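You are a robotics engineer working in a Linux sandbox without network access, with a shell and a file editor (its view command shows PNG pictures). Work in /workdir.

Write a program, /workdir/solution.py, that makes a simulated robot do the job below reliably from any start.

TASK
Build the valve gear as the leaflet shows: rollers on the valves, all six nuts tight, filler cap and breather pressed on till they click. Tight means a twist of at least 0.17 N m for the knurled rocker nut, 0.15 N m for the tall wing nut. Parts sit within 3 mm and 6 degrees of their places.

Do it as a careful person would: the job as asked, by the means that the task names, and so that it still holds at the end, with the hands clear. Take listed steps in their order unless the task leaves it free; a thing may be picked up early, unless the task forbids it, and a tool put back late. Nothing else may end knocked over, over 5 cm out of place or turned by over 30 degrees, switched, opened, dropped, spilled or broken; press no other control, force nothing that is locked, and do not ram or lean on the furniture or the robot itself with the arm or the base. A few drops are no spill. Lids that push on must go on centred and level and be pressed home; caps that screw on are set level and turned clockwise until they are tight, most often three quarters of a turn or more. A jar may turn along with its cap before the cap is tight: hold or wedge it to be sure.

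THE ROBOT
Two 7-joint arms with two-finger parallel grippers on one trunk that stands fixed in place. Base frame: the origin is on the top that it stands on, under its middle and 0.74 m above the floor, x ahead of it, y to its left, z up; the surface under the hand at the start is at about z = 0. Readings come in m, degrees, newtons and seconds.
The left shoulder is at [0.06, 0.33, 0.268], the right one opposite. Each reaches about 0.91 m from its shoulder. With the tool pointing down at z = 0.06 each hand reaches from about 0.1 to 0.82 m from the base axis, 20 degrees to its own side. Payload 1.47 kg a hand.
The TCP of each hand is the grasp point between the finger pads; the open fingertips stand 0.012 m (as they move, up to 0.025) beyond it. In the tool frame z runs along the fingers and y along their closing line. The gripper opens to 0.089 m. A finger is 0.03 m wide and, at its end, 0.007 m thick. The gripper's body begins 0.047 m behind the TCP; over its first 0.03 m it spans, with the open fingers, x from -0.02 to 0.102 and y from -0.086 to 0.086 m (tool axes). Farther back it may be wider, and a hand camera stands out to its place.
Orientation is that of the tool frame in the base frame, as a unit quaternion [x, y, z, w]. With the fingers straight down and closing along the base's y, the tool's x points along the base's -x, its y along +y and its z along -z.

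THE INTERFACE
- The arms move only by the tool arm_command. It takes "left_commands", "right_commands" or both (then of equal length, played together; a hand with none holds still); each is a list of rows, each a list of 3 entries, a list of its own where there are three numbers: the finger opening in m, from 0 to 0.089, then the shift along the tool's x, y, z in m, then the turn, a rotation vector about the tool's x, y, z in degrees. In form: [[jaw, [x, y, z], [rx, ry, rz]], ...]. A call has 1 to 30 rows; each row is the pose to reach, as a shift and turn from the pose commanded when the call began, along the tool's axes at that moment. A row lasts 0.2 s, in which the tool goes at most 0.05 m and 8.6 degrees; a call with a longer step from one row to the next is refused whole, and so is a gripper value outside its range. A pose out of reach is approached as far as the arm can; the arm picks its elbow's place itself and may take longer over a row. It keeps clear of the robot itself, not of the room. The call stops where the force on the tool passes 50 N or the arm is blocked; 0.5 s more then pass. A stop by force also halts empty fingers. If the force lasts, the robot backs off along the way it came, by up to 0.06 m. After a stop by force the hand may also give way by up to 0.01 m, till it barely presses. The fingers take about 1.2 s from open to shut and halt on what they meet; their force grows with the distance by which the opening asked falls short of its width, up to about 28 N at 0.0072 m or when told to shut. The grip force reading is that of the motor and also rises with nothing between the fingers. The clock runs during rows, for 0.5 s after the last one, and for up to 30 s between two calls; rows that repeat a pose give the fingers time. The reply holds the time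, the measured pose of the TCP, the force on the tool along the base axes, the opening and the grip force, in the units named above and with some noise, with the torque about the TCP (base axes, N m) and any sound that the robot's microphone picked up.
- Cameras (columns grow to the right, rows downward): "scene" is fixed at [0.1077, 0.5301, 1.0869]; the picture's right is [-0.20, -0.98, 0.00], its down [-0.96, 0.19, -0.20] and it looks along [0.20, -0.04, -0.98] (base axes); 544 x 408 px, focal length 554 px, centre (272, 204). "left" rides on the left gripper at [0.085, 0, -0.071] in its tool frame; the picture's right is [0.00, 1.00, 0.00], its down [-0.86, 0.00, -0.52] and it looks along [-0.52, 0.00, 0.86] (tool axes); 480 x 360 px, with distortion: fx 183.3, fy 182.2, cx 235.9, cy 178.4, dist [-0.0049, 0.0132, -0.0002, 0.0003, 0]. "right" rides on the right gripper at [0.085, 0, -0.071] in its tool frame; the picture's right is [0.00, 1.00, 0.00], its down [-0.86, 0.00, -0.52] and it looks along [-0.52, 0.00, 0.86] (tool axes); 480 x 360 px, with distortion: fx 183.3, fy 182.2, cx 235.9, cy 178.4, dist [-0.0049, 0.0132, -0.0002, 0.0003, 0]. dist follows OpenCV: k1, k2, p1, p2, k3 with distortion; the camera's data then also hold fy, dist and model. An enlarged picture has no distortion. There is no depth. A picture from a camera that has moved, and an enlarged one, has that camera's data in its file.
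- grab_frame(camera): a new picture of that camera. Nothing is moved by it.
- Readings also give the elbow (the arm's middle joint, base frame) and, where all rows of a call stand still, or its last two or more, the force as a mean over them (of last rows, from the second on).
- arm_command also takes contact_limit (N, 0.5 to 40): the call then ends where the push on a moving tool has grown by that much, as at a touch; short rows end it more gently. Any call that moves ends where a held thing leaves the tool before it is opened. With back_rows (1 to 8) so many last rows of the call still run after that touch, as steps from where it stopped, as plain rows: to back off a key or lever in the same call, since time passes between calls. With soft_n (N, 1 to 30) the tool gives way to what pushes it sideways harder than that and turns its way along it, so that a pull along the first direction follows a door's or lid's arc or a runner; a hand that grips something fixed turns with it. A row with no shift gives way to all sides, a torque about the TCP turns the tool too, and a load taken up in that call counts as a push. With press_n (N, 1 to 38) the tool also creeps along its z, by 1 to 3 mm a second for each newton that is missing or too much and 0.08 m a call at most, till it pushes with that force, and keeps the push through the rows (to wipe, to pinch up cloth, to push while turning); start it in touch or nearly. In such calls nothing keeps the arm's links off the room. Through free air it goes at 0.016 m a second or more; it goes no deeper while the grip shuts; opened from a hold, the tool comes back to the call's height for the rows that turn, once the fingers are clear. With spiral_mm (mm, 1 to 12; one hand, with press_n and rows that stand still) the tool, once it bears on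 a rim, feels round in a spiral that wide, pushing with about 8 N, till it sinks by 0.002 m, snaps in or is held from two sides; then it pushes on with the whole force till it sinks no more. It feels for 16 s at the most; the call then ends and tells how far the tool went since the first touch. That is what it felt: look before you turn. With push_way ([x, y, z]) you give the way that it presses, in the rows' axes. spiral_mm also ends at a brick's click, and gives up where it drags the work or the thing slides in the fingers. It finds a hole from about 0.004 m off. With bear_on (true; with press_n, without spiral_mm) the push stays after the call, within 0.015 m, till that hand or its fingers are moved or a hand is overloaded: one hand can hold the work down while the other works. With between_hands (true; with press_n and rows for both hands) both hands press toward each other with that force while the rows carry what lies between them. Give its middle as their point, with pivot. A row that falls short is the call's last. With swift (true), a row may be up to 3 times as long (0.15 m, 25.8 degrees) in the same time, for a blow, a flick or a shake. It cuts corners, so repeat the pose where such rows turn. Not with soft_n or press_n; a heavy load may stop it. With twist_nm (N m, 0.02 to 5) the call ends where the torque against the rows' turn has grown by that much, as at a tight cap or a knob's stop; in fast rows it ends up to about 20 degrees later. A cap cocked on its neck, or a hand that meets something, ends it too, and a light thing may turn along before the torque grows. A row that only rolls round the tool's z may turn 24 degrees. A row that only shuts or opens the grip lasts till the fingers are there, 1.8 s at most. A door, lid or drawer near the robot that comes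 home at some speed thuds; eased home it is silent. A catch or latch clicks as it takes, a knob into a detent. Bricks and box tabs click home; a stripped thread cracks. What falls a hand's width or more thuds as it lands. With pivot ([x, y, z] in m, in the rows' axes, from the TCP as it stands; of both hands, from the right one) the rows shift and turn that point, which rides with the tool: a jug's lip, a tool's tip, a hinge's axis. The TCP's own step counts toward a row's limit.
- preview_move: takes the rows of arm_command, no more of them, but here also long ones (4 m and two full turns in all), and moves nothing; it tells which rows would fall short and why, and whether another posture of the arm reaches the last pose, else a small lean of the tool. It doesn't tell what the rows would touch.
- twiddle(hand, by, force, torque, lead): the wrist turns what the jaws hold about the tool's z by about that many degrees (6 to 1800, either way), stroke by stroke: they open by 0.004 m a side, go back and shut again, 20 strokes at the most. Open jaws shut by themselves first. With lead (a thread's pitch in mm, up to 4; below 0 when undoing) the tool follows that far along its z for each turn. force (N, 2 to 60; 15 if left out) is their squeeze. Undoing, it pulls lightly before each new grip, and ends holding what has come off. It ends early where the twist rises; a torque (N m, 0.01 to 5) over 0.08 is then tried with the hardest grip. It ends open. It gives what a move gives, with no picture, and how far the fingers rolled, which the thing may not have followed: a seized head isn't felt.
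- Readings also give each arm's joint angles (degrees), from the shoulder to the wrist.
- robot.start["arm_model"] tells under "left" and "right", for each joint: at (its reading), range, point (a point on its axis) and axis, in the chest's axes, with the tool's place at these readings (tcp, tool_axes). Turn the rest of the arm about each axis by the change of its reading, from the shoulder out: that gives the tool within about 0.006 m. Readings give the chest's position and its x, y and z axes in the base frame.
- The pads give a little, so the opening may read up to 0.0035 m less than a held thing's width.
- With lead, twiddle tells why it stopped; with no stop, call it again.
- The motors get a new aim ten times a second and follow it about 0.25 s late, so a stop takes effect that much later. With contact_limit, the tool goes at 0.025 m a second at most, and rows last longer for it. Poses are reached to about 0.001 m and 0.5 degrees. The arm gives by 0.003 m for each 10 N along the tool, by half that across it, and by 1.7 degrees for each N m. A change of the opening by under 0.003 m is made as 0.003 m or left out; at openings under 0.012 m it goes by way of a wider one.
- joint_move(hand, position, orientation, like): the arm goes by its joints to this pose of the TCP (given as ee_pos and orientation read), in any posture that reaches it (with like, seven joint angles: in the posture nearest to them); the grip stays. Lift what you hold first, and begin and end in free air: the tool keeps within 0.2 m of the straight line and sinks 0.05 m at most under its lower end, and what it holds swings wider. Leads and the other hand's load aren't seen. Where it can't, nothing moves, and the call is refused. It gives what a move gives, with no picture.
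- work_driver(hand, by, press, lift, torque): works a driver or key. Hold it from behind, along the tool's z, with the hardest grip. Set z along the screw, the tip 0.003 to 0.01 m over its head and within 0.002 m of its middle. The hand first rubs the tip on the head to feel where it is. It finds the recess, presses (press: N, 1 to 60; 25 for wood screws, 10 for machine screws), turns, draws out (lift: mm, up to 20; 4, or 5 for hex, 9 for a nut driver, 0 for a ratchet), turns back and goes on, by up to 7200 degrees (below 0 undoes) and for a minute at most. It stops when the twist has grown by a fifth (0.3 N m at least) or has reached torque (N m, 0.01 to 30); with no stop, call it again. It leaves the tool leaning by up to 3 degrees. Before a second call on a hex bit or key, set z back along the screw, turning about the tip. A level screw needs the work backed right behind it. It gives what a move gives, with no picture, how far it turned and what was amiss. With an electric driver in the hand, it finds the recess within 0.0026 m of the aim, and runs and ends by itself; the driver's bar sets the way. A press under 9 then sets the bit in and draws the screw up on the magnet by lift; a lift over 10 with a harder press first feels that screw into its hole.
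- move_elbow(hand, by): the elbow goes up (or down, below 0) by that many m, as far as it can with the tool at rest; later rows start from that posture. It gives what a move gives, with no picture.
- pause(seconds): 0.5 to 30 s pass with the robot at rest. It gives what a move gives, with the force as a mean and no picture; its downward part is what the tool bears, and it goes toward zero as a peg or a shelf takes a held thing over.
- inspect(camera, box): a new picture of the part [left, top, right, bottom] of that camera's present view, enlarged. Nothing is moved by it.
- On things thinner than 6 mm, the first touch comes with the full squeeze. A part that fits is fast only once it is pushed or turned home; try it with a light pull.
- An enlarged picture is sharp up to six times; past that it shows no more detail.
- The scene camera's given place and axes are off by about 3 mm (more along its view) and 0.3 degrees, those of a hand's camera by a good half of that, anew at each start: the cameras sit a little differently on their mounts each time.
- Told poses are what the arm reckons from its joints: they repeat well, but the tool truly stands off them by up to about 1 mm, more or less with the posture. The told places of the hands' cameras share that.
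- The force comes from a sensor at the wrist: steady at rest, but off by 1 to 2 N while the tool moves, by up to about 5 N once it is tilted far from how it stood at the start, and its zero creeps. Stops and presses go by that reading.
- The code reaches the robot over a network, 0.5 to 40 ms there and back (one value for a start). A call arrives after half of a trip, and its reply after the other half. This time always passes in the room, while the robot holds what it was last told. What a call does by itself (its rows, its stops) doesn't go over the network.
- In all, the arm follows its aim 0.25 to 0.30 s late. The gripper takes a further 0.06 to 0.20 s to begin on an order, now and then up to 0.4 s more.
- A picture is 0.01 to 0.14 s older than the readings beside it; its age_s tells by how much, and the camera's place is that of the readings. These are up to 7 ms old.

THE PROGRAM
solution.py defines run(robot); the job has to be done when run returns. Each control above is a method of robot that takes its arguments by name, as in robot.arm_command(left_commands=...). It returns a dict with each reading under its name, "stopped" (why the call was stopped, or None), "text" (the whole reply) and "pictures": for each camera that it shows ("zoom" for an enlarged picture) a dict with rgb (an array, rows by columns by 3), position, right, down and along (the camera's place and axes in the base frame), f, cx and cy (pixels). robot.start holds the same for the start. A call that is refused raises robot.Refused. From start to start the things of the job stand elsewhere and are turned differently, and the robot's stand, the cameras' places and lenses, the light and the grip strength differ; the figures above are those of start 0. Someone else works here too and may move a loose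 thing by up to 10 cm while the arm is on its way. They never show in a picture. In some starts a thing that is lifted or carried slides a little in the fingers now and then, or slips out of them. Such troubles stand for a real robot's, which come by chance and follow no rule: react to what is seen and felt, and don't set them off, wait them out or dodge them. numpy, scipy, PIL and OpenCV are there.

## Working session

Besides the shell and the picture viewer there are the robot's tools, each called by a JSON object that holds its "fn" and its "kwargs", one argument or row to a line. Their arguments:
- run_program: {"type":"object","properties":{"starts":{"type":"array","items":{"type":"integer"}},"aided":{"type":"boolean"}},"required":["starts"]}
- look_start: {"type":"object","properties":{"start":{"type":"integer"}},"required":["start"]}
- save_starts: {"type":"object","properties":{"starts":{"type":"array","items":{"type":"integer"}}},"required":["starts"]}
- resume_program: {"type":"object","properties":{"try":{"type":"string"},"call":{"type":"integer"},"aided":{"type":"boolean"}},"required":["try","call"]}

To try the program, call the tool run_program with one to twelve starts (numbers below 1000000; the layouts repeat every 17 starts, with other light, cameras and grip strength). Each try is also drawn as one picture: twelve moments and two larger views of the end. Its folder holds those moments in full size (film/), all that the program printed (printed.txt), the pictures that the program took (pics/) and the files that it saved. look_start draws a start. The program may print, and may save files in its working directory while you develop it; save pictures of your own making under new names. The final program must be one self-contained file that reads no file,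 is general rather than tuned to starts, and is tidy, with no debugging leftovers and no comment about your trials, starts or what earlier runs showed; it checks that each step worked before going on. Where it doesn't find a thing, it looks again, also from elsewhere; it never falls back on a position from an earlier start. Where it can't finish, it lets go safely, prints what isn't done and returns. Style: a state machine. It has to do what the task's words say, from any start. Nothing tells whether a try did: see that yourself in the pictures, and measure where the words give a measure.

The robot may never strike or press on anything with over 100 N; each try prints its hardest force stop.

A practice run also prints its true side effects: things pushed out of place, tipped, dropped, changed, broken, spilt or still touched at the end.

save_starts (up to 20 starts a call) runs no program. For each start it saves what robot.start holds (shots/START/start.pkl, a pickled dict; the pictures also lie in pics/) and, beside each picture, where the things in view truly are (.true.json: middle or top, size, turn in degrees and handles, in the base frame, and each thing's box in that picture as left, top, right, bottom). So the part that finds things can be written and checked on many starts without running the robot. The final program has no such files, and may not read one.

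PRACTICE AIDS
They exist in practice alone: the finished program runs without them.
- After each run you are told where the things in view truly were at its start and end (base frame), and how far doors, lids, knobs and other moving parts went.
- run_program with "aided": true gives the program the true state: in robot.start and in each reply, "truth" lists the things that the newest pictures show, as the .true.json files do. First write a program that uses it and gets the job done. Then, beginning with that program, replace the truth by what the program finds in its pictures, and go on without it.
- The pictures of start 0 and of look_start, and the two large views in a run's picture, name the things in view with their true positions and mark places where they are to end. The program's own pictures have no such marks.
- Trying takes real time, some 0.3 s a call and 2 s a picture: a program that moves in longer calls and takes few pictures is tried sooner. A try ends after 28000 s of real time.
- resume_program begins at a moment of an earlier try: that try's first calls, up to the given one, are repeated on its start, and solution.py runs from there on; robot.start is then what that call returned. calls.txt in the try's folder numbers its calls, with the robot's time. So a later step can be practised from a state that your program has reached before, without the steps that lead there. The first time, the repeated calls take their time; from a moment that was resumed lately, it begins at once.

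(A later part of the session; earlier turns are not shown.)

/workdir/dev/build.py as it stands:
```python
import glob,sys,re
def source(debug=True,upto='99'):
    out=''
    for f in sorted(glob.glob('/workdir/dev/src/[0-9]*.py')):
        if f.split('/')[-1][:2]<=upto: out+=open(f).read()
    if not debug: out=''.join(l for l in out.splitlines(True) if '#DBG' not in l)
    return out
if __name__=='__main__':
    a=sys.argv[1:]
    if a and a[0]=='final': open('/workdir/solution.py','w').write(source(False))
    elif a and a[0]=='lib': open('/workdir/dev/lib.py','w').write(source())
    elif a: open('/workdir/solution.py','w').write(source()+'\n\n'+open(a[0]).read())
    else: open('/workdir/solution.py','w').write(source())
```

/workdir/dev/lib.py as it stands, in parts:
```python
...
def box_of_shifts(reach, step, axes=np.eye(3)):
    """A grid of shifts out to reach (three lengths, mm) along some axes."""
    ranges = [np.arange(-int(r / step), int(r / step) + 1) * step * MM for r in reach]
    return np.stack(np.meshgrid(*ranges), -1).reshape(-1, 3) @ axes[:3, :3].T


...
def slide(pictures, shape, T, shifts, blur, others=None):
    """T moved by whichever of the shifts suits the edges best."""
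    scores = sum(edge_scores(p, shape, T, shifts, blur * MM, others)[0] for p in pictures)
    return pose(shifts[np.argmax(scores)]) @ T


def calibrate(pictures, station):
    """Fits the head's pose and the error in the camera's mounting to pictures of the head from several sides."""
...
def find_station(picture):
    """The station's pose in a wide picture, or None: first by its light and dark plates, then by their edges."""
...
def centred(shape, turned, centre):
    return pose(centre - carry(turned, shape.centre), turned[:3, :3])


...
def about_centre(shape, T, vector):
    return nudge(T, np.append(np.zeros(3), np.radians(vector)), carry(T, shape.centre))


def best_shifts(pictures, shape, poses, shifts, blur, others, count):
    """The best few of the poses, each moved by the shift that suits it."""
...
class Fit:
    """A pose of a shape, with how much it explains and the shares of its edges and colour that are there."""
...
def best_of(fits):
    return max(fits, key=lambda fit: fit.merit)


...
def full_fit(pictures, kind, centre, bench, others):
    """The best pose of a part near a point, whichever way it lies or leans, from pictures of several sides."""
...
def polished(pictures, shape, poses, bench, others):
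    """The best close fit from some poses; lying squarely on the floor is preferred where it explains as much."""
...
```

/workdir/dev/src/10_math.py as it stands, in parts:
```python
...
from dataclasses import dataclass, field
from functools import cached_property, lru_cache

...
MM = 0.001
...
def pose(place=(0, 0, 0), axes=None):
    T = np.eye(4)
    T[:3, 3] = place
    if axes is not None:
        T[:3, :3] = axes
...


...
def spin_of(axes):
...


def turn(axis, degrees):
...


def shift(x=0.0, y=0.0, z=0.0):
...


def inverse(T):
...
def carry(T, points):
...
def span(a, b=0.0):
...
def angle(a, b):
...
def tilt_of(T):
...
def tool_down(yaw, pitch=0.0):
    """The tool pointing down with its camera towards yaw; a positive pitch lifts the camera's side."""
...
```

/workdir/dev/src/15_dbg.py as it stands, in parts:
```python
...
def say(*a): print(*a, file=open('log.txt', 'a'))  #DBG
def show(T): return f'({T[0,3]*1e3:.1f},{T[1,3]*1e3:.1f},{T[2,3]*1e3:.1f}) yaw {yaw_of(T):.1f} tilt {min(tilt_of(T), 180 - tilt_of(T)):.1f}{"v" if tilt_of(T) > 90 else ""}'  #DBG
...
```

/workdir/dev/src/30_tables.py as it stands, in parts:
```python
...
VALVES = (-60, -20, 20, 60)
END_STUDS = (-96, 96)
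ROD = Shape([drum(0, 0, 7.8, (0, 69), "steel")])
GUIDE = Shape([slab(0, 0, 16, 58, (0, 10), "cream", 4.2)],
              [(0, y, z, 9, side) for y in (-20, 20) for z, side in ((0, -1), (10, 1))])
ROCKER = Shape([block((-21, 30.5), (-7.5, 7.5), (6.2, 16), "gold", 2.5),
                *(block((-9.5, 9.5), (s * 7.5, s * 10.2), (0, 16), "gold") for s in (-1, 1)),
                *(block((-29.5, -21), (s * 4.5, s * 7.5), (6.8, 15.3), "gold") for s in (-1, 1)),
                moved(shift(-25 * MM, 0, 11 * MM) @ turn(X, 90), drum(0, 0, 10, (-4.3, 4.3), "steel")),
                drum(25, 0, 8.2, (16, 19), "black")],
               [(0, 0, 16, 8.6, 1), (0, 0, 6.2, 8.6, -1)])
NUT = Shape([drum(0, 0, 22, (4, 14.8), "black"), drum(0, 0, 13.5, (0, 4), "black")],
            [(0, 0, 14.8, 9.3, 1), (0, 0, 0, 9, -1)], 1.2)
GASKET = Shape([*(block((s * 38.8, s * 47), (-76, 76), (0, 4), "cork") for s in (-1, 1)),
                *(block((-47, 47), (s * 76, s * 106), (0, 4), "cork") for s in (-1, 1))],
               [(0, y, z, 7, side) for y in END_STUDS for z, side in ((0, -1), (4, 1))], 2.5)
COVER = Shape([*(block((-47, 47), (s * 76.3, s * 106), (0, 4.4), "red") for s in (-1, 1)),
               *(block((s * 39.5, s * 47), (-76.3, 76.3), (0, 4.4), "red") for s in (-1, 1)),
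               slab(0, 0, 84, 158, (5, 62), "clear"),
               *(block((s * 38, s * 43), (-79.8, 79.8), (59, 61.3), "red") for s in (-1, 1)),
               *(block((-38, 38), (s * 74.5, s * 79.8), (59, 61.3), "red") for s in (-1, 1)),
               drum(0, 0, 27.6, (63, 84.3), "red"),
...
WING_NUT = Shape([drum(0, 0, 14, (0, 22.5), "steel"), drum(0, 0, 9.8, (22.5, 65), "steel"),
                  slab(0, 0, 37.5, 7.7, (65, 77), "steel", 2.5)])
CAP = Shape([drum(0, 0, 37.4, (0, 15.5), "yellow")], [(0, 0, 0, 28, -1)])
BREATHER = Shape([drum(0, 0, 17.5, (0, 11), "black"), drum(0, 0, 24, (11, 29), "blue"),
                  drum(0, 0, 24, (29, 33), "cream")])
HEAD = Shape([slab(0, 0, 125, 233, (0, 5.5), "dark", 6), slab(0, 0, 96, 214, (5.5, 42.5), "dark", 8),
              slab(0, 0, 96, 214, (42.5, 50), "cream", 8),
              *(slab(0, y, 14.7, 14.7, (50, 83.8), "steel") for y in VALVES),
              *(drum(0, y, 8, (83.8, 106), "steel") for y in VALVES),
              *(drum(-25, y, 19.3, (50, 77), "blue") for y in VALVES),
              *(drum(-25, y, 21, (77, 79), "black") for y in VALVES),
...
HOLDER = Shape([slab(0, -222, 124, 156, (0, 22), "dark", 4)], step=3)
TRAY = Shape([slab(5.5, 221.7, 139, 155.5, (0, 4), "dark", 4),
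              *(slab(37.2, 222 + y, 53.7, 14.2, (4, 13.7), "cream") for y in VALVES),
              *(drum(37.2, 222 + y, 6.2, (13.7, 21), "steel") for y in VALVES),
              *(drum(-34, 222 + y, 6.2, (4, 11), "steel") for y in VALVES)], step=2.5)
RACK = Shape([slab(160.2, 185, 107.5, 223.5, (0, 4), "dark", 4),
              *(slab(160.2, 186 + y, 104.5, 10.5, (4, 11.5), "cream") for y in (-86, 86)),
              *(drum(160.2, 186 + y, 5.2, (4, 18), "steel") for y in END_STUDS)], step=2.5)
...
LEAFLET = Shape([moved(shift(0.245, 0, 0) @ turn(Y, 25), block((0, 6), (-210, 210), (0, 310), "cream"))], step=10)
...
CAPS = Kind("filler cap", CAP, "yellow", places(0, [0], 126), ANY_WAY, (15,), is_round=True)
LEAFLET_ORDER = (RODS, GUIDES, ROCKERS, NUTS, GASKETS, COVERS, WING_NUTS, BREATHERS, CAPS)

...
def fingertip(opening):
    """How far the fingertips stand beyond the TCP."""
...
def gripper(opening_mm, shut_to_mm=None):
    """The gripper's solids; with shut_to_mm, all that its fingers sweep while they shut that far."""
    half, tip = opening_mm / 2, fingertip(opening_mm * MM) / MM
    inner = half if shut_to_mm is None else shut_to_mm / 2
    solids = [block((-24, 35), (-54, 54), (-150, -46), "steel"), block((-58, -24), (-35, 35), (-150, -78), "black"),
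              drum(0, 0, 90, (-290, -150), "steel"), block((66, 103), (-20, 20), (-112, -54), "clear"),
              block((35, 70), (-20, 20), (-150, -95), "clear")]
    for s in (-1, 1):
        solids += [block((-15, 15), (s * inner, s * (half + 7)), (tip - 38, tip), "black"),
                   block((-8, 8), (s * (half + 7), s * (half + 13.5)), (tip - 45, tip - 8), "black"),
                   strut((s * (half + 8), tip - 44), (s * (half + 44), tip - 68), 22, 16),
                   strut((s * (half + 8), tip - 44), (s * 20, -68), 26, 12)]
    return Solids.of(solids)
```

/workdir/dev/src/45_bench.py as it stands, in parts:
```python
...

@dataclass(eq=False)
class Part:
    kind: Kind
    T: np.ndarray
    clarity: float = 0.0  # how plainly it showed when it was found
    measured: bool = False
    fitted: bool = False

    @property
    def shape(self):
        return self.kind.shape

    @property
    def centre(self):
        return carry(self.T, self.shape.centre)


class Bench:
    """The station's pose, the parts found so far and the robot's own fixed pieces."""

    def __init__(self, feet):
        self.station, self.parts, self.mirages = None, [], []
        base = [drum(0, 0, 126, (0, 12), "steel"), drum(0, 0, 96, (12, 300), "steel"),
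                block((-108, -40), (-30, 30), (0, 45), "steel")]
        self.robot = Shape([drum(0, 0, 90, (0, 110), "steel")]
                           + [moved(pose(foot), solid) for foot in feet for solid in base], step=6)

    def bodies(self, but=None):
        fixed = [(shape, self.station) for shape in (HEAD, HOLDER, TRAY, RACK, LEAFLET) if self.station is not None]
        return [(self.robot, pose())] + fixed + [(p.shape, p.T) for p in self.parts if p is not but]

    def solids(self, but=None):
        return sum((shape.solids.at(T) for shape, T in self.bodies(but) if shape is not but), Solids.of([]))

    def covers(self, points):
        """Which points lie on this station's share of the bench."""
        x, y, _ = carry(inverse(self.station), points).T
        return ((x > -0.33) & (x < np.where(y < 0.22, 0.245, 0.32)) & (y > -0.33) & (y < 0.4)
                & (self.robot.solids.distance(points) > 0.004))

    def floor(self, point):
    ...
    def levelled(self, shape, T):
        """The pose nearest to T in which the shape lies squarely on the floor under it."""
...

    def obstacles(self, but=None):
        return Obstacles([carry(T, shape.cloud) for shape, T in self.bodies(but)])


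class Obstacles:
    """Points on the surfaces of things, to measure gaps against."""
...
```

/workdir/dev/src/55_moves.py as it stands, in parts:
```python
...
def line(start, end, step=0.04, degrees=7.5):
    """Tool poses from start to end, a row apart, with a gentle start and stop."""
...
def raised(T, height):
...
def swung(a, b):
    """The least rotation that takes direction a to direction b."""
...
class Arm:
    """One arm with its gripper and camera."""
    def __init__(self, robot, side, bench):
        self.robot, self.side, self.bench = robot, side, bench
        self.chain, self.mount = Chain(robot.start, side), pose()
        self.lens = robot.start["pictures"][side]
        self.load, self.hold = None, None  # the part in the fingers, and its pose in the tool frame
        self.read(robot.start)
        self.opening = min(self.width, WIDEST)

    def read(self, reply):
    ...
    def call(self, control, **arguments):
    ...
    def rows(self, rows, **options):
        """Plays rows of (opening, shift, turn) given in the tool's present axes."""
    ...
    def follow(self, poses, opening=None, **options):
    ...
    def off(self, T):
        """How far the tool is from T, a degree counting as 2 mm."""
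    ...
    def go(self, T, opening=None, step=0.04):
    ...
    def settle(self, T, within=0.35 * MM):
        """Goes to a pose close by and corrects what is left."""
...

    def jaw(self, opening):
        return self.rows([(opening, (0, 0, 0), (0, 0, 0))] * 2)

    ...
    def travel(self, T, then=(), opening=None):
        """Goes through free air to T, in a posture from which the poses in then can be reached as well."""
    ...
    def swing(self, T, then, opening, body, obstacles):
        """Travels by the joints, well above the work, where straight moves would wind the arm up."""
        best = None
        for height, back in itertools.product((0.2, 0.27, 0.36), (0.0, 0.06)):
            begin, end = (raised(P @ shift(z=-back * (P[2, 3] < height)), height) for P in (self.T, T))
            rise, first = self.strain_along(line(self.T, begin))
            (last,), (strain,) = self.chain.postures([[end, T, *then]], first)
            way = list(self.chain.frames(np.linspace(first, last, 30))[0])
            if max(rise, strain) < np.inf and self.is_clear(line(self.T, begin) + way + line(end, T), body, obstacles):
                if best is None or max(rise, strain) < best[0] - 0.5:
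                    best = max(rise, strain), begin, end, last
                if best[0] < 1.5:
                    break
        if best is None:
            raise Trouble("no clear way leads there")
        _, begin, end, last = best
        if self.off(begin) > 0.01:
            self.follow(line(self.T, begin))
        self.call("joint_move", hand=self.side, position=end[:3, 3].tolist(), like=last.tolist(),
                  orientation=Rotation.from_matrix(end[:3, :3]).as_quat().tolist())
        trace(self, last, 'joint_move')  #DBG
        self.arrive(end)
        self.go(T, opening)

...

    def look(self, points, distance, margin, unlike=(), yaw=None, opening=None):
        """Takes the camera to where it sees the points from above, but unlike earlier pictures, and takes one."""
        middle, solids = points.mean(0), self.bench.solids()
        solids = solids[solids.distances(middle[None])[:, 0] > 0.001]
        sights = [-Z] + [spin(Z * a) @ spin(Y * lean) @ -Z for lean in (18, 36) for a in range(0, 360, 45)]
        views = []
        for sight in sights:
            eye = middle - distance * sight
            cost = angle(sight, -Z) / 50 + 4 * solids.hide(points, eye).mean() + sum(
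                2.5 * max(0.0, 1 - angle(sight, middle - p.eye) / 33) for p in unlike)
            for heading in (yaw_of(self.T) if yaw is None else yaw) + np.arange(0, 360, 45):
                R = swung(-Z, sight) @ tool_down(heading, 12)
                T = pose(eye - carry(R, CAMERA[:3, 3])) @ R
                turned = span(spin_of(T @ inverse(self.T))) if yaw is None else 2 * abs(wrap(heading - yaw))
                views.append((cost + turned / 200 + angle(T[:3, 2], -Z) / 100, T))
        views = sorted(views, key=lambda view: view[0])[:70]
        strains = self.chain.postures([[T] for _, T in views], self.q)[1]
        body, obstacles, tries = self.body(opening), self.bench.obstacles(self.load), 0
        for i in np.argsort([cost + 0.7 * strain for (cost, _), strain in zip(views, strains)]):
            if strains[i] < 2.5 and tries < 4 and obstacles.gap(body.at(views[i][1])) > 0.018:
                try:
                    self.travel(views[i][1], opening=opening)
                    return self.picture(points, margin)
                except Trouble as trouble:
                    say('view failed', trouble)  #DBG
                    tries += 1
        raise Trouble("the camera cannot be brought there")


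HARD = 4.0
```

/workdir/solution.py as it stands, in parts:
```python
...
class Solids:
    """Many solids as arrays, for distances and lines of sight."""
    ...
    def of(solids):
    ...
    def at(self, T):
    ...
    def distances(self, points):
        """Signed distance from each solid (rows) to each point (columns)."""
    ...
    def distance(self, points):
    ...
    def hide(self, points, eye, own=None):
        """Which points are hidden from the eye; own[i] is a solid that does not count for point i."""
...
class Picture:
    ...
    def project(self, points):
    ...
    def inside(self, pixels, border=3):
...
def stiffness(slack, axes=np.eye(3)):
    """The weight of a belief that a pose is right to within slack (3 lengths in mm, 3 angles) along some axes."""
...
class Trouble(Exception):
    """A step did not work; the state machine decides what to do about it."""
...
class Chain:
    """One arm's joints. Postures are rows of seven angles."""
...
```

```bash
cd /workdir; python3 - <<'E'
f='dev/src/30_tables.py'; s=open(f).read()
a=s.index('@dataclass(eq=False)\nclass Kind'); b=s.index('LEAFLET_ORDER')
s=s[:a]+'''@dataclass
class Grip:
    """Where the pads can pinch a part (mm): the middle of the closing line, the width there, the headings
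    of the tool in the part's frame, and how far the fingertips may reach past that line."""
    middle: tuple
    width: float
    headings: tuple
    depths: tuple
    cost: float = 0.0


@dataclass(eq=False)
class Kind:
    """A kind of part and how it is fitted."""
    name: str
    shape: Shape
    tint: str
    seats: list  # where such parts are fitted, in the station's frame
    entry: float  # how high above its seat it meets the rim of its hole or the tip of its stud
    grips: list
    rests: list  # the ways it can lie
    leans: tuple  # by how many degrees it may lean on something
    twins: tuple = ()  # turns that leave it as it was
    is_round: bool = False
    homes: list = field(default_factory=list)  # where such parts stand ready, if they have a stand
    slant: float = 0.0  # how far the tool may lean from the part's axis while fitting it
    fall: float = 0.0  # how far above its seat the fingers have to let go
    fastening: str = ""
    torque: float = 0.0


def places(x, ys, z):
    return [shift(x * MM, y * MM, z * MM) for y in ys]


UPRIGHT, ON_SIDE, OTHER_SIDE, OVERTURNED = (turn(X, a) for a in (0, 90, -90, 180))
HALF_TURN = turn(Z, 180)
ANY_WAY, EITHER_WAY = [UPRIGHT, ON_SIDE, OVERTURNED], (HALF_TURN, OVERTURNED, HALF_TURN @ OVERTURNED)
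ACROSS_Y, ACROSS_X, ALL_ROUND = (0, 180), (90, 270), tuple(range(0, 360, 15))

RODS = Kind("pushrod", ROD, "steel", places(25, VALVES, 14.5), 0.0355,
            [Grip((0, 0, 62), 8, ALL_ROUND, (7, 3))], [ON_SIDE], (10,), (OVERTURNED,), True,
            homes=places(36, (-281, -241, -201, -161), 4.5), slant=56)
GUIDES = Kind("pushrod guide", GUIDE, "cream", places(25, (-40, 40), 50), 0.034,
              [Grip((0, 0, 5), 58, ACROSS_Y, (3, 1)), Grip((0, 0, 5), 16, ACROSS_X, (3, 1), 0.5)],
              [UPRIGHT, turn(Y, 90)], (18,), EITHER_WAY, slant=21)
ROCKERS = Kind("rocker", ROCKER, "gold", places(0, VALVES, 77.8), 0.0232,
               [Grip((0, 0, 10), 21, ACROSS_Y, (6, 3, 1)), Grip((0.5, 0, 11), 60, ACROSS_X, (5, 3), 1.5)],
               ANY_WAY + [OTHER_SIDE], (18,), slant=36)
NUTS = Kind("knurled nut", NUT, "black", places(0, VALVES, 94), 0.013,
            [Grip((0, 0, 9.5), 22, ALL_ROUND, (3.5, 1))], ANY_WAY, (20, 40), is_round=True,
            fastening="twiddle", torque=0.17)
GASKETS = Kind("gasket", GASKET, "cork", places(0, [0], 50), 0.025,
               [Grip((x, 0, 2), 8, ACROSS_X, (3, 0.8)) for x in (-43, 43)], [UPRIGHT], (5,), EITHER_WAY,
               slant=11, fall=0.013)
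COVERS = Kind("cover", COVER, "red", places(0, [0], 54), 0.021,
              [Grip((0, 0, 76), 28, ALL_ROUND, (8,))], [UPRIGHT], (5,), slant=11)
WING_NUTS = Kind("wing nut", WING_NUT, "steel", places(0, END_STUDS, 58.4), 0.0166,
                 [Grip((0, 0, 73), 8, ACROSS_Y, (7,))], [ON_SIDE], (10,), (HALF_TURN,),
                 homes=places(-36, (-276, -166), 22), fastening="strokes", torque=0.15)
BREATHERS = Kind("breather", BREATHER, "cream", places(0, [-52], 118), 0.011,
                 [Grip((0, 0, 23), 24, ALL_ROUND, (8, 4))], ANY_WAY, (15, 30), is_round=True, fastening="press")
CAPS = Kind("filler cap", CAP, "yellow", places(0, [0], 126), 0.013,
            [Grip((0, 0, 8.5), 37.4, ALL_ROUND, (5, 2))], ANY_WAY, (15,), is_round=True, fastening="press")
'''+s[b:]
s=s.replace('''    half, tip = opening_mm / 2, fingertip(opening_mm * MM) / MM
    inner = half if shut_to_mm is None else shut_to_mm / 2
''','''    half, inner = opening_mm / 2, (opening_mm if shut_to_mm is None else shut_to_mm) / 2
    tip = fingertip(2 * inner * MM) / MM
''')
open(f,'w').write(s)
f='dev/src/45_bench.py'; s=open(f).read()
s=s.replace('''    fitted: bool = False
''','''    fitted: bool = False
    setbacks: int = 0
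    failed_grasps: list = field(default_factory=list)
''')
s=s.replace('''    def bodies(self, but=None):
        fixed = [(shape, self.station) for shape in (HEAD, HOLDER, TRAY, RACK, LEAFLET) if self.station is not None]
        return [(self.robot, pose())] + fixed + [(p.shape, p.T) for p in self.parts if p is not but]

    def solids(self, but=None):
        return sum((shape.solids.at(T) for shape, T in self.bodies(but) if shape is not but), Solids.of([]))
''','''    def bodies(self, *but):
        """The shapes and poses of all things but some parts or fixed shapes."""
        fixed = [(shape, self.station) for shape in (HEAD, HOLDER, TRAY, RACK, LEAFLET)
                 if self.station is not None and shape not in but]
        return [(self.robot, pose())] + fixed + [(p.shape, p.T) for p in self.parts if p not in but]

    def solids(self, *but):
        return sum((shape.solids.at(T) for shape, T in self.bodies(*but)), Solids.of([]))

    def loose(self, kind=None):
        return [part for part in self.parts if not part.fitted and kind in (None, part.kind)]

    def neighbours(self, part, within):
        """The loose parts that come so near to a part, the nearest first."""
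        solids = part.shape.solids.at(part.T)
        gaps = {other: solids.distance(carry(other.T, other.shape.cloud[::5])).min() for other in self.loose()}
        return sorted((other for other in gaps if other is not part and gaps[other] < within), key=gaps.get)

    def missing(self):
        return [kind for kind in LEAFLET_ORDER if sum(part.kind is kind for part in self.parts) < len(kind.seats)]
''')
s=s.replace('''    def obstacles(self, but=None):
        return Obstacles([carry(T, shape.cloud) for shape, T in self.bodies(but)])''','''    def obstacles(self, *but):
        return Obstacles([carry(T, shape.cloud) for shape, T in self.bodies(*but)])''')
open(f,'w').write(s)
E
cat > dev/src/60_plan.py <<'E'


# ---------------------------------------------------------------- choosing how to take a part and put it down

PITCHES = sorted({sign * p for p in (0, 10, 20, 35, 45, 55, 70, 90, 110, 125, 145, 160, 180) for sign in (1, -1)})
STEEPEST = 58
BACK_OFF = 0.045


@dataclass(eq=False)
class Grasp:
    """The tool's pose in a part's frame. It is square if the part's axis is the tool's."""
    G: np.ndarray
    width: float
    pitch: float
    is_square: bool
    cost: float


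@lru_cache(maxsize=None)
def grasps(kind):
    found = []
    for grip in kind.grips:
        spots = [(0, depth, 0.4 * k) for k, depth in enumerate(grip.depths)]
        spots += [(side * aside, 4, cost) for aside, cost in ((7, 1.0), (10.5, 1.8)) for side in (-1, 1)]
        for heading, pitch, (aside, depth, cost) in itertools.product(grip.headings, PITCHES, spots):
            G = (pose(np.array(grip.middle) * MM) @ tool_down(heading, pitch)
                 @ shift(aside * MM, 0, depth * MM - fingertip(grip.width * MM)))
            found.append(Grasp(G, grip.width * MM, pitch, pitch == aside == 0, grip.cost + cost))
    return found


def lean_of(tool):
    return 180 - tilt_of(tool)


def likenesses(kind, T, step=15):
    """All poses in which a part stands as it does at T."""
    turns = [turn(Z, a) for a in range(0, 360, step)] if kind.is_round else [UPRIGHT]
    return [T @ twin @ turned for twin in (UPRIGHT, *kind.twins) for turned in turns]


def tidied(kind, T):
    """The same pose with the part's z as high as its twins allow and, if it is round, its y level."""
    T = max((centred(kind.shape, T @ twin, carry(T, kind.shape.centre)) for twin in (UPRIGHT, *kind.twins)),
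            key=lambda twin: round(twin[2, 2], 3))
    return T @ turn(Z, np.degrees(np.arctan2(-T[2, 1], -T[2, 0]))) if kind.is_round and abs(T[2, 2]) < 0.999 else T


def nearest_likeness(kind, target, T):
    """The pose, of those in which a part stands as at target, to which it turns least from T."""
    twins = [centred(kind.shape, target @ twin, carry(target, kind.shape.centre)) for twin in (UPRIGHT, *kind.twins)]
    if kind.is_round:
        twins = [pose(twin[:3, 3], swung(T[:3, 2], twin[:3, 2])[:3, :3] @ T[:3, :3]) for twin in twins]
    return min(twins, key=lambda twin: span(spin_of(twin @ inverse(T))))


@dataclass
class Stance:
    """A pose of the tool at a part, the opening with which the fingers come or go, and how awkward it all is."""
    T: np.ndarray
    opening: float
    cost: float
    grasp: Grasp = None


def stance(tool, width, way_out, obstacles, clearances):
    """The stance at a tool pose with the widest clearance (mm a side) that leaves the way out free, or None."""
    for k, clearance in enumerate(clearances):
        opening = min(round(width / MM + 2 * clearance), 88)
        body = gripper(opening, round(width / MM))
        gap = obstacles.gap(body.at(tool), 0.005)
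        if gap > MM and all(obstacles.gap(body.at(pose(way_out * d) @ tool), 0.005) > MM for d in (0.008, 0.02, 0.04)):
            return Stance(tool, opening * MM, 0.3 * k + max(0.0, 1 - gap / 0.003))
    return None


def easiest(arm, stances, path_of):
    """The stances that the arm can take along a path of poses, the least awkward first."""
    if not stances:
        return []
    postures, strains = arm.chain.postures([path_of(s) for s in stances], arm.q)
    for s, posture, strain in zip(stances, postures, strains):
        s.cost += 0.7 * strain + span(posture, arm.q) / 400
    return sorted((s for s, strain in zip(stances, strains) if strain < HARD), key=lambda s: s.cost)


def seat_path(kind, tool):
    """The poses that fitting takes the tool through: over the work, down, and round if it has to screw."""
    return [shift(z=0.07) @ tool, tool] + [tool @ turn(Z, a) for a in (60, 120, 180) if kind.torque]


def at_seat(arm, kind, seat, G, width, obstacles):
    """The best stance for fitting a part that is held at G (the tool's pose in the part's frame), or None."""
    tools = [shift(z=kind.fall) @ centred(kind.shape, T, carry(seat, kind.shape.centre)) @ G for T in likenesses(kind, seat)]
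    stances = [stance(tool, width, Z, obstacles, (4, 2)) for tool in tools if lean_of(tool) < kind.slant + 4]
    return next(iter(easiest(arm, [s for s in stances if s], lambda s: seat_path(kind, s.T))), None)


def free_spots(bench, part, near):
    """A few places on the bare bench, near a point, with room round them for a part and the hand."""
    spots = carry(bench.station, box_of_shifts((200, 280, 0), 20)) * (1, 1, 0)
    solids = bench.solids(part)
    room = np.min([solids.distance(spots + height * Z) for height in (0.003, 0.06)], 0) - part.shape.reach
    reach = np.linalg.norm(spots - bench.feet[0], axis=1)
    cost = np.linalg.norm(spots - near, axis=1) + 6 * np.maximum(0, 0.06 - room) + 4 * np.maximum(0, 0.24 - reach)
    chosen = []
    for i in np.argsort(cost):
        if len(chosen) < 3 and room[i] > 0.012 and all(span(spots[i], spot) > 0.06 for spot in chosen):
            chosen.append(spots[i])
    return chosen


def at_rest(arm, part, G, width, rests, spots, obstacles):
    """The best stance for laying a part that is held at G on one of the spots, in one of these ways, or None."""
    shape, stances = part.shape, []
    for rest, spot in itertools.product(rests, spots):
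        ways = [rest @ twin for twin in likenesses(part.kind, UPRIGHT)]
        turned = min(ways, key=lambda way: lean_of(way @ G))
        if lean_of(turned @ G) < STEEPEST:
            for yaw in range(0, 360, 30):
                T = arm.bench.levelled(shape, centred(shape, turn(Z, yaw) @ turned, spot))
                stances.append(stance(shift(z=MM) @ T @ G, width, Z, obstacles, (6,)))
    return next(iter(easiest(arm, [s for s in stances if s], lambda s: [shift(z=0.06) @ s.T, s.T])), None)


def at_part(arm, part, choice, obstacles):
    """Yields stances for taking a part by one of some grasps, roughly the best first."""
    def cost(grasp):
        return (grasp.cost + lean_of(part.T @ grasp.G) / 50 + min(abs(grasp.pitch), 180 - abs(grasp.pitch)) / 80
                + sum(2.5 * max(0.3, 1 - span(spin_of(part.T @ grasp.G @ inverse(T))) / 35) - 0.75 for T in part.failed_grasps))

    choice, batch = sorted((g for g in choice if (part.T[2] @ g.G[:, 2]) < -np.cos(np.radians(STEEPEST))), key=cost), []
    for grasp in choice:
        tool = part.T @ grasp.G
        found = stance(tool, grasp.width, -tool[:3, 2], obstacles, (6, 3.5, 2))
        if found:
            found.grasp, found.cost = grasp, found.cost + cost(grasp)
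            batch.append(found)
        if len(batch) == 48 or grasp is choice[-1]:
            yield from easiest(arm, batch, lambda s: [s.T @ shift(z=-BACK_OFF), s.T])
            batch = []


def fits_directly(kind, grasp):
    slant = min(abs(grasp.pitch), 180 - abs(grasp.pitch)) if OVERTURNED is kind.twins[1:2] else abs(grasp.pitch)
    return slant <= kind.slant if kind.slant else grasp.is_square


def plan_fitting(arm, part, seat, obstacles):
    """A stance from which the part can be taken straight to its seat, or None."""
    choice = [g for g in grasps(part.kind) if (abs(g.pitch) <= part.kind.slant if part.kind.slant else g.is_square)]
    for found in itertools.islice(at_part(arm, part, choice, obstacles), 24):
        if at_seat(arm, part.kind, seat, found.grasp.G, found.grasp.width, obstacles) and arm.reaches(found.T):
            return found
    return None


def plan_moving(arm, part, obstacles):
    """A stance from which the part can be laid on a free spot, upright or at least a quarter turn nearer to that."""
    kind, spots = part.kind, free_spots(arm.bench, part, part.centre)
    for rests in ([UPRIGHT], [ON_SIDE, OTHER_SIDE] if tilt_of(part.T) > 110 else []):
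        choice = [g for g in grasps(kind)
                  if any(lean_of(rest @ g.G) < STEEPEST or rest is not UPRIGHT and kind.is_round for rest in rests)]
        for found in itertools.islice(at_part(arm, part, choice, obstacles), 150):
            if at_rest(arm, part, found.grasp.G, found.grasp.width, rests, spots[:1], obstacles) and arm.reaches(found.T):
                return found
    return None


def lies_on(upper, lower):
    """Whether lifting the lower part would lift the upper one."""
    cloud = carry(upper.T, upper.shape.cloud)
    return any(lower.shape.solids.at(shift(z=z) @ lower.T).distance(cloud).min() < -2 * MM for z in (0.006, 0.014, 0.03))
E
python3 - <<'E'
f='/workdir/dev/src/60_plan.py'; s=open(f).read()
a=s.index('def fits_directly'); b=s.index('def plan_fitting')
open(f,'w').write(s[:a]+s[b:])
f='/workdir/dev/src/45_bench.py'; s=open(f).read()
s=s.replace("self.station, self.parts, self.mirages = None, [], []","self.feet, self.station, self.parts = feet, None, []\n        self.mirages = []  # places at which a closer look showed nothing")
open(f,'w').write(s)
f='/workdir/dev/src/55_moves.py'; s=open(f).read()
s=s.replace('''    def jaw(self''','''    def feel(self, T, limit, step=0.002, opening=None):
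        """Goes slowly towards T and tells whether a touch stopped it."""
        return bool(self.follow(line(self.T, T, step, 2), opening, contact_limit=limit)["stopped"])

    def reaches(self, T):
        """Whether the robot itself finds a posture for T that keeps clear of its own body."""
        step = inverse(self.T) @ T
        text = self.robot.preview_move(**{self.side + "_commands": [[0.04, step[:3, 3].tolist(), spin_of(step).tolist()]]})["text"]
        if "short by" in text: say('  preview', show(T), text[:400].replace('\\n', ' | '))  #DBG
        return "short by" not in text or ("another posture" in text and "no clear" not in text)

    def jaw(self''')
s=s.replace('''        self.call("joint_move", hand''','''        say('  swing', show(self.T), np.round(self.q), '->', show(end), np.round(last), round(best[0], 1))  #DBG
        self.call("joint_move", hand''')
s=s.replace("solids = solids[solids.distances(middle[None])[:, 0] > 0.001]","solids = solids[solids.distances(points).min(1) > 0.001]" ) if False else s
s=s.replace("def look(self, points, distance, margin, unlike=(), yaw=None, opening=None):","def look(self, points, distance, margin, unlike=(), yaw=None, opening=None, at=None):")
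s=s.replace('''        middle, solids = points.mean(0), self.bench.solids()
        solids = solids[solids.distances(middle[None])[:, 0] > 0.001]
''','''        middle, solids = points.mean(0), self.bench.solids(at)
''')
s=s.replace('''            cost = angle(sight, -Z) / 50 + 4''','''            cost = abs(angle(sight, -Z) - 18 * isinstance(at, Part)) / 50 + 4''')
open(f,'w').write(s)
E
cat > dev/src/70_job.py <<'E'


# ---------------------------------------------------------------- the job

class State(Enum):
    GET_READY = auto()
    SEARCH = auto()
    CHOOSE = auto()
    MEASURE = auto()
    PLAN = auto()
    PICK = auto()
    LAY_DOWN = auto()
    FIT = auto()
    FASTEN = auto()
    CHECK = auto()
    RECOVER = auto()
    FINISH = auto()


def corners(shape, T):
    low, high = shape.cloud.min(0), shape.cloud.max(0)
    return carry(T, list(itertools.product(*zip(low, high))))


class Job:
    """The state machine: each state is a method that does its step, checks it and names the next state."""

    def __init__(self, robot):
        self.bench = Bench([Chain(robot.start, side).foot for side in ("left", "right")])
        self.arm, self.idle_arm = Arm(robot, "left", self.bench), Arm(robot, "right", self.bench)
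        self.steps = [(kind, seat) for kind in LEAFLET_ORDER for seat in kind.seats]
        self.part = self.stance = self.lost_at = None
        self.to_seat, self.surveys, self.setbacks = True, [], 0

    @property
    def kind(self):
        return self.steps[0][0]

    @property
    def seat(self):
        return self.bench.station @ self.steps[0][1]

    def run(self):
        state = State.GET_READY
        while state:
            say(f"{self.arm.reply['t']:.0f} cpu{_time.process_time():.0f} {state.name} {len(self.steps)} {self.part.kind.name if self.part else ''}")  #DBG
            checkpoint(self, state)  #DBG
            try:
                state = getattr(self, state.name.lower())()
            except Trouble as trouble:
                say('TROUBLE', state.name, trouble)  #DBG
                self.setbacks += 1
                state = None if state is State.FINISH else State.RECOVER if self.setbacks < 14 else State.FINISH
        for kind, seat in self.steps:
            print(f"Not done: {kind.name} at y = {seat[1, 3]:+.3f} m on the head.")

    # -- finding the station and the parts

    def get_ready(self):
        arm, bench = self.arm, self.bench
        self.idle_arm.travel(shift(0.25, -0.6, 0.36) @ tool_down(150))
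        for x, y in ((0.36, 0.3), (0.36, 0.05), (0.36, 0.52), (0.44, 0.2)):
            arm.travel(shift(x, y, 0.42) @ tool_down(180, 20))
            wide = arm.picture()
            bench.station = find_station(wide)
            if bench.station is not None:
                break
        else:
            raise Trouble("the head is not in sight")
        bench.parts = [Part(kind, bench.station @ home) for kind in LEAFLET_ORDER for home in kind.homes]
        spot(wide, bench, [COVERS, GASKETS])
        views = []
        for yaw in (180, 90, 0, 270):
            views.append(arm.look(corners(HEAD, bench.station), 0.27, 0.0, views[-1:], yaw, at=HEAD))
        bench.station, arm.mount = calibrate(views, bench.station)
        say('calibrated', show(bench.station), (arm.mount[:3, 3] / MM).round(1))  #DBG
        for part, home in zip(bench.parts, (home for kind in LEAFLET_ORDER for home in kind.homes)):
            part.T = bench.station @ home
        return State.SEARCH

    def search(self):
        """Looks the bench over, each time from other places; after the first time, only till nothing is missing."""
        arm, bench, earlier = self.arm, self.bench, list(self.surveys)
        grid = carry(bench.station, box_of_shifts((320, 400, 0), 20) + 0.012 * Z)
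        grid = grid[bench.covers(grid) & (grid[:, 0] > -0.02) & (HEAD.solids.at(bench.station).distance(grid) > 0)]
        close = np.linalg.norm(grid[:, None] - grid, axis=2) < 0.13
        urge = np.ones(len(grid))
        if self.lost_at is not None:
            urge += 20 * np.exp(-0.5 * (np.linalg.norm(grid - self.lost_at, axis=1) / 0.07) ** 2)
        bench.mirages = bench.mirages if self.setbacks % 3 != 2 else []
        while (close @ urge).max() > 2.5 and (not earlier or bench.missing()):
            i = np.argmax((close @ urge) * (1 - 0.5 * np.linalg.norm(grid - arm.T[:3, 3], axis=1)))
            targets = grid[close[i] & (urge > 0)]
            urge[close[i]] = np.maximum(0, urge[close[i]] - 0.35)
            try:
                picture = arm.look(np.vstack([targets, grid[i]]), 0.33, 0.06, earlier[-12:], opening=0.03)
            except Trouble:
                urge[close[i]] = 0
                continue
            self.surveys.append(picture)
            spot(picture, bench, [k for k in LEAFLET_ORDER if k in bench.missing()
                                  or not earlier and k.shape.reach < 0.05 and not k.homes])
            seen = np.ones(len(grid), bool)
            for offset in (0.03 * X, -0.03 * X, 0.03 * Y, -0.03 * Y):
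                seen &= picture.inside(picture.project(grid + offset)) & ~picture.hand.hide(grid + offset, picture.eye)
            fixed = bench.solids(*bench.loose())
            urge[seen & ~fixed.hide(grid + 0.015 * Z, picture.eye)] = 0
        self.lost_at = None
        say('known:', *(f'{p.kind.name[-5:]} {(p.centre / MM).round().astype(int).tolist()} {p.clarity:.2f};' for p in bench.loose()))  #DBG
        if bench.missing() and not earlier:
            return State.SEARCH
        if not bench.loose(self.kind):
            raise Trouble(f"no {self.kind.name} is in sight")
        return State.CHOOSE

    def choose(self):
        if not self.steps:
            return State.FINISH
        parts = self.bench.loose(self.kind)
        if not parts:
            return State.SEARCH
        self.part = min(parts, key=lambda part: part.setbacks - part.measured - part.clarity)
        self.to_seat = True
        return State.MEASURE

    def measure(self):
        """Finds the exact pose of the chosen part, and of the parts beside it."""
        for part in [self.part] + self.bench.neighbours(self.part, 0.03):
            if not part.measured and (part is self.part or not part.kind.homes):
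                self.examine(part)
            if self.part not in self.bench.parts:
                return State.CHOOSE
        return State.PLAN

    def examine(self, part):
        """Fits a part to close pictures from several sides; if it is not there, it is struck off."""
        arm, bench, kind, shape = self.arm, self.bench, part.kind, part.shape
        others, pictures = bench.solids(part), []

        def look():
            pictures.append(arm.look(corners(shape, part.T), 0.17 + 1.2 * shape.reach, 0.015, pictures, at=part, opening=0.04))

        look()
        look()
        if kind.homes and tilt_of(part.T) < 20:
            fit = Fit.of(pictures, shape, part.T, stiffness((1, 1, 0.7, 2, 2, 10)), others)
        else:
            fit = full_fit(pictures, kind, part.centre, bench, others)
        say('  examined', kind.name, [p.name for p in pictures], fit, 'from', show(part.T))  #DBG
        if fit.edges > kind.plain and fit.tint > 0.4:
            part.T, part.measured = tidied(kind, fit.T), True
            if 2 < tilt_of(part.T):
                look()
                fit = polished(pictures, shape, [part.T], bench, others)
                part.T = tidied(kind, fit.T)
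                say('  third view', pictures[-1].name, fit)  #DBG
            return
        bench.parts.remove(part)
        self.lost_at = part.centre
        known = len(bench.parts)
        spot(pictures[0], bench, [k for k in LEAFLET_ORDER if k is not kind and k.shape.reach < 0.05 and not k.homes])
        if len(bench.parts) == known:
            bench.mirages.append(part.centre)

    # -- taking a part

    def plan(self):
        """Chooses a grasp: straight to the seat if one serves, else by way of a free spot, else a neighbour first."""
        arm, bench, part = self.arm, self.bench, self.part
        beside = [other for other in bench.neighbours(part, 0.03) if other.measured]
        on_top = [other for other in beside if lies_on(other, part)]
        if not on_top:
            obstacles = bench.obstacles(part)
            self.stance = plan_fitting(arm, part, self.seat, obstacles) if self.to_seat else None
            if not self.stance:
                self.to_seat, self.stance = False, plan_moving(arm, part, obstacles)
            if self.stance:
                say('  plan', 'seat' if self.to_seat else 'move', show(self.stance.T), 'pitch', self.stance.grasp.pitch, 'open', self.stance.opening, round(self.stance.cost, 1))  #DBG
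                return State.PICK
        part.setbacks += 1
        if not beside or part.setbacks > 3:
            raise Trouble(f"no grasp reaches the {part.kind.name}")
        self.part, self.to_seat = (on_top or beside)[0], False
        return State.MEASURE

    def pick(self):
        arm, bench, part, grasp = self.arm, self.bench, self.part, self.stance.grasp
        part.failed_grasps.append(self.stance.T)
        arm.travel(self.stance.T @ shift(z=-BACK_OFF), [self.stance.T], self.stance.opening)
        picture, others = arm.picture(corners(part.shape, part.T), 0.015), bench.solids(part)
        start = slide([picture], part.shape, part.T, box_of_shifts((2, 2, 0), 1), 0.8, others)
        fit = Fit.of([picture], part.shape, start, stiffness((1.5, 1.5, 0.4, 0.5, 0.5, 1.5)), others, prior=part.T)
        say('  pre-grasp', picture.name, fit, ((fit.T[:3, 3] - part.T[:3, 3]) / MM).round(1))  #DBG
        part.measured = False
        if fit.edges < part.kind.plain - 0.1:
            part.failed_grasps.pop()
            raise Trouble(f"the {part.kind.name} is no longer where it was")
        part.T = fit.T
        tool = part.T @ grasp.G
        arm.go(tool @ shift(z=-0.025))
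        arm.settle(tool @ shift(z=-0.025))
        arm.feel(tool, 5, 0.003)
        if arm.off(tool) > 0.003:
            raise Trouble(f"the fingers were stopped {arm.off(tool):.3f} m short of the {part.kind.name}")
        arm.settle(tool, 0.5 * MM)
        arm.jaw(0.0)
        say('  gripped', arm.width, arm.force, ((arm.T[:3, 3] - tool[:3, 3]) / MM).round(1))  #DBG
        if not grasp.width - 0.0045 < arm.width < grasp.width + 0.003:
            raise Trouble(f"the fingers did not close on the {part.kind.name}")
        hold = inverse(arm.T) @ part.T
        hold[1, 3] = inverse(grasp.G)[1, 3]
        arm.load, arm.hold, arm.held_width = part, hold, arm.width
        part.failed_grasps.pop()
        if arm.feel(shift(z=0.03) @ arm.T, 12, 0.004):
            raise Trouble(f"the {part.kind.name} did not come up")
        arm.go(shift(z=0.025) @ arm.T)
        self.measure_hold()
        return State.FIT if self.to_seat else State.LAY_DOWN

    def measure_hold(self, margin=0.015):
        """Finds how the part sits in the fingers, which it may have slid in; gives the picture."""
        arm, part = self.arm, self.arm.load
        shape, others = part.shape, self.bench.solids(part)
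        if abs(arm.width - arm.held_width) > 0.004:
            raise Trouble(f"the {part.kind.name} has slipped")
        picture = arm.picture(corners(shape, part.T), margin)
        fit = Fit.of([picture], shape, part.T, stiffness((0.8, 0.3, 0.5, 0.5, 0.6, 1.0), arm.T), others)
        poses = [about_centre(shape, part.T, arm.T[:3, 1] * a) for a in (0, -6, 6, -14, 14, -25, 25, -40, 40)]
        poses = best_shifts([picture], shape, poses, box_of_shifts((12, 0, 12), 1.5, arm.T), 1.2, others, 2)
        slid = best_of(Fit.of([picture], shape, T, stiffness((4, 0.4, 4, 1, 8, 2), arm.T), others) for T in poses)
        say('  hold', picture.name, *(f'{f} {((inverse(arm.T) @ f.T - arm.hold)[:3, 3] / MM).round(1)} {spin_of(inverse(arm.T) @ f.T @ inverse(arm.hold)).round(1)}' for f in (fit, slid)))  #DBG
        fit = slid if slid.merit > 1.15 * fit.merit + 8 else fit
        if fit.edges < part.kind.plain - 0.2:
            raise Trouble(f"the {part.kind.name} does not show in the fingers")
        arm.hold, part.T = inverse(arm.T) @ fit.T, fit.T
        return picture

    def let_go(self, opening, rise=0.05):
        self.arm.load = None
        self.arm.jaw(opening)
        self.arm.go(shift(z=rise) @ self.arm.T, step=0.015)

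    def lay_down(self):
        """Lays the part on a free spot, upright if the hold allows."""
        arm, part = self.arm, self.arm.load
        spots, obstacles = free_spots(self.bench, part, part.centre), self.bench.obstacles(part)
        for rests in ([UPRIGHT], [ON_SIDE, OTHER_SIDE], [OVERTURNED]):
            found = at_rest(arm, part, inverse(arm.hold), arm.width, rests, spots, obstacles)
            if found:
                break
        else:
            raise Trouble(f"there is no place to lay the {part.kind.name}")
        arm.travel(shift(z=0.04) @ found.T, [found.T])
        arm.go(shift(z=0.01) @ found.T)
        arm.feel(shift(z=-0.004) @ found.T, 3, 0.001)
        say('  laid', show(part.T), arm.force)  #DBG
        part.failed_grasps = []
        self.let_go(found.opening)
        self.setbacks += 0.5
        return State.CHOOSE

    # -- fitting a part

    def fit(self):
        """Lines the part up over its seat by sight and lowers it until it bears."""
        arm, bench, part, kind = self.arm, self.bench, self.part, self.kind
        self.stance = at_seat(arm, kind, self.seat, inverse(arm.hold), arm.width, bench.obstacles(part))
        if not self.stance:
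            return State.LAY_DOWN
        path = seat_path(kind, self.stance.T)
        arm.travel(path[0], path[1:])
        seat = self.seat
        for attempt in range(4):
            seat = self.line_up(seat)
            target = shift(z=kind.fall or -0.002) @ seat @ inverse(arm.hold)
            arm.feel(target, 4)
            height = part.T[2, 3] - seat[2, 3]
            say(f'  lowered {attempt} to {height / MM:.1f}', arm.force, arm.reply['left_torque'], arm.reply['stopped'])  #DBG
            wanted = kind.entry - 0.002 if kind.fastening else kind.fall + 0.002
            if height > wanted and attempt and not kind.fall:
                arm.rows([(0.0, (0, 0, 0), (0, 0, 0))] * 2, press_n=8, spiral_mm=3, push_way=(-arm.T[2, :3]).tolist())
                height = part.T[2, 3] - seat[2, 3]
                say(f'  spiral to {height / MM:.1f}', arm.reply['text'][-200:])  #DBG
            if height < wanted:
                return State.FASTEN
            arm.go(shift(z=kind.entry + 0.006 - height) @ arm.T, step=0.01)
        raise Trouble(f"the {kind.name} does not go home")

    def line_up(self, seat):
        """Brings the part just above its seat, measuring both in one picture; gives the seat as seen from there."""
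        arm, bench, part, kind = self.arm, self.bench, self.part, self.kind
        over = shift(z=kind.entry + 0.005)
        for _ in range(4):
            seat = nearest_likeness(kind, seat, part.T)
            tool = over @ seat @ inverse(arm.hold)
            arm.go(pose((*tool[:2, 3], max(tool[2, 3], arm.T[2, 3])), tool[:3, :3]), step=0.02)
            if arm.off(tool) > 0.003 and arm.feel(tool, 4, 0.004):
                arm.go(shift(z=0.01) @ arm.T)
            arm.settle(tool)
            picture = self.measure_hold(0.04)
            head = Fit.of([picture], HEAD, bench.station, stiffness((0.7, 0.7, 0.3, 0.1, 0.1, 0.15)), bench.solids(HEAD))
            seat = nearest_likeness(kind, head.T @ self.steps[0][1], part.T)
            error = np.abs(corners(part.shape, over @ seat) - corners(part.shape, part.T))[:, :2].max()
            say('  head', head, ((head.T - bench.station)[:3, 3] / MM).round(1), f'error {error / MM:.1f}')  #DBG
            if error < 0.002:
                arm.settle(over @ seat @ inverse(arm.hold), 0.25 * MM)
                return seat
        raise Trouble(f"the {kind.name} cannot be lined up")

    def fasten(self):
        if self.kind.fastening:
            getattr(self, self.kind.fastening)()
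        self.let_go(max(self.stance.opening, self.arm.opening), 0.06)
        return State.CHECK

    def twiddle(self):
        arm = self.arm
        arm.load = None
        for _ in range(6):
            reply = arm.call("twiddle", hand=arm.side, by=1800, lead=1.25, torque=self.kind.torque + 0.05)
            arm.opening = arm.width
            say('  twiddle', show(arm.T), reply.get('fingers rolled'), reply['stopped'])  #DBG
            if reply["stopped"]:
                break
        self.part.T = pose(self.seat[:3, 3], self.part.T[:3, :3])
        self.part.T[2, 3] = (arm.T @ arm.hold)[2, 3]

    def strokes(self):
        arm, part = self.arm, self.part
        for stroke in range(24):
            start = arm.T
            reply = arm.rows([(0.0, (0, 0, 0.0005 * k / 9), (0, 0, 19.9 * k)) for k in range(1, 10)], twist_nm=0.1)
            say('  stroke', show(arm.T), f'{(part.T[2, 3] - self.seat[2, 3]) / MM:.1f}', arm.force, reply['left_torque'], reply['stopped'])  #DBG
            if reply["stopped"]:
                for _ in range(6):
                    reply = arm.rows([(0.0, (0, 0, 0), (0, 0, 1.0 * k)) for k in range(1, 5)] + [(0.0, (0, 0, 0), (0, 0, 4))] * 2)
                    say('   nip', show(arm.T), reply['left_torque'], reply['stopped'])  #DBG
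                    if abs(reply['left_torque'][2]) > 0.2:
                        break
                arm.load = None
                return
            arm.load = None
            arm.jaw(0.02)
            arm.rows([(0.02, (0, 0, -0.02), (0, 0, 0))] + [(0.02, (0, 0, -0.02), (0, 0, -19.9 * k)) for k in range(1, 10)])
            arm.go(start @ shift(z=0.0005))
            arm.settle(start @ shift(z=0.0005))
            arm.jaw(0.0)
            arm.load = part

    def press(self):
        arm = self.arm
        for force in (15, 25, 35):
            reply = arm.rows([(0.0, (0, 0, 0), (0, 0, 0))] * 6, press_n=force)
            say('  press', force, f'{(self.part.T[2, 3] - self.seat[2, 3]) / MM:.1f}', arm.force, reply['text'][-160:].replace('\n', ' | '), list(reply))  #DBG
            if "click" in reply["text"]:
                break

    def check(self):
        """Looks whether the part, now let go, sits in its place."""
        arm, part, kind = self.arm, self.part, self.kind
        seat = nearest_likeness(kind, self.seat, part.T)
        picture, others = arm.picture(corners(part.shape, seat), 0.02), self.bench.solids(part)
        fit = Fit.of([picture], part.shape, seat, stiffness((1, 1, 2, 2, 2, 4)), others)
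        say('  check', picture.name, fit, ((fit.T - seat)[:3, 3] / MM).round(1), spin_of(fit.T @ inverse(seat)).round(1))  #DBG
        part.T, part.fitted = seat, True
        self.steps.pop(0)
        self.setbacks = 0
        return State.CHOOSE

    # -- when a step has failed

    def recover(self):
        arm, bench, part = self.arm, self.bench, self.arm.load
        if bench.station is None:
            return State.GET_READY
        if part and abs(arm.width - arm.held_width) < 0.004:
            part.setbacks += 1
            arm.go(shift(z=0.04) @ arm.T, step=0.01)
            return State.FIT if self.to_seat and part.setbacks % 3 else State.LAY_DOWN
        if part:
            arm.load, self.lost_at = None, part.centre * (1, 1, 0)
            bench.parts.remove(part)
        elif self.part:
            self.part.setbacks += 0.5
        if arm.T[2, 3] < 0.16:
            arm.jaw(max(arm.opening, self.stance.opening if self.stance else 0))
            arm.go(arm.T @ shift(z=-0.04), step=0.015)
        return State.CHOOSE

    def finish(self):
        arm = self.arm
        arm.go(raised(arm.T, 0.25))
        return None


def run(robot):
    Job(robot).run()
E
python3 - <<'E'
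f='/workdir/dev/src/10_math.py'; s=open(f).read()
s=s.replace("from functools","from enum import Enum, auto\nfrom functools"); open(f,'w').write(s)
f='/workdir/dev/src/30_tables.py'; s=open(f).read()
s=s.replace('''    fastening: str = ""''','''    plain: float = 0.5  # the share of its edges that show when it is there
    fastening: str = ""''').replace("4.5), slant=56)","4.5), slant=56, plain=0.35)").replace('fastening="strokes"','plain=0.35, fastening="strokes"').replace("[UPRIGHT], (5,), slant=11)","[UPRIGHT], (5,), slant=11, plain=0.4)")
open(f,'w').write(s)
f='/workdir/dev/src/55_moves.py'; s=open(f).read()
s=s.replace("        self.load, self.hold = None, None  # the part in the fingers, and its pose in the tool frame","        self.load = self.hold = self.held_width = None  # the part in the fingers, its pose in the tool frame, its width")
open(f,'w').write(s)
E
cat >> dev/src/15_dbg.py <<'E'
def checkpoint(job, state):  #DBG
    a = job.arm; idx = {id(k): i for i, k in enumerate(LEAFLET_ORDER)}; P = job.bench.parts  #DBG
    n = sum(1 for _ in open('calls.txt')) if _os.path.exists('calls.txt') else -1  #DBG
    d = dict(t=a.reply['t'], calls=_CALLS[0], state=state.name, station=job.bench.station, mount=a.mount, steps=len(job.steps), parts=[(idx[id(p.kind)], p.T, p.measured, p.fitted) for p in P], part=P.index(job.part) if job.part in P else None, load=a.load is not None, hold=a.hold, held_width=a.held_width, opening=a.opening, to_seat=job.to_seat, stance=job.stance and (job.stance.T, job.stance.opening))  #DBG
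    _pickle.dump(d, open('states.pkl', 'ab'))  #DBG
_CALLS = [0]  #DBG
E
python3 dev/build.py; python3 -m pyflakes solution.py 2>/dev/null | head; head -5 runs/013_start21/calls.txt
```

```text
1 4.5 s arm_command
2 8.2 s arm_command
3 8.2 s grab_frame
4 11.8 s arm_command
5 11.8 s inspect
```

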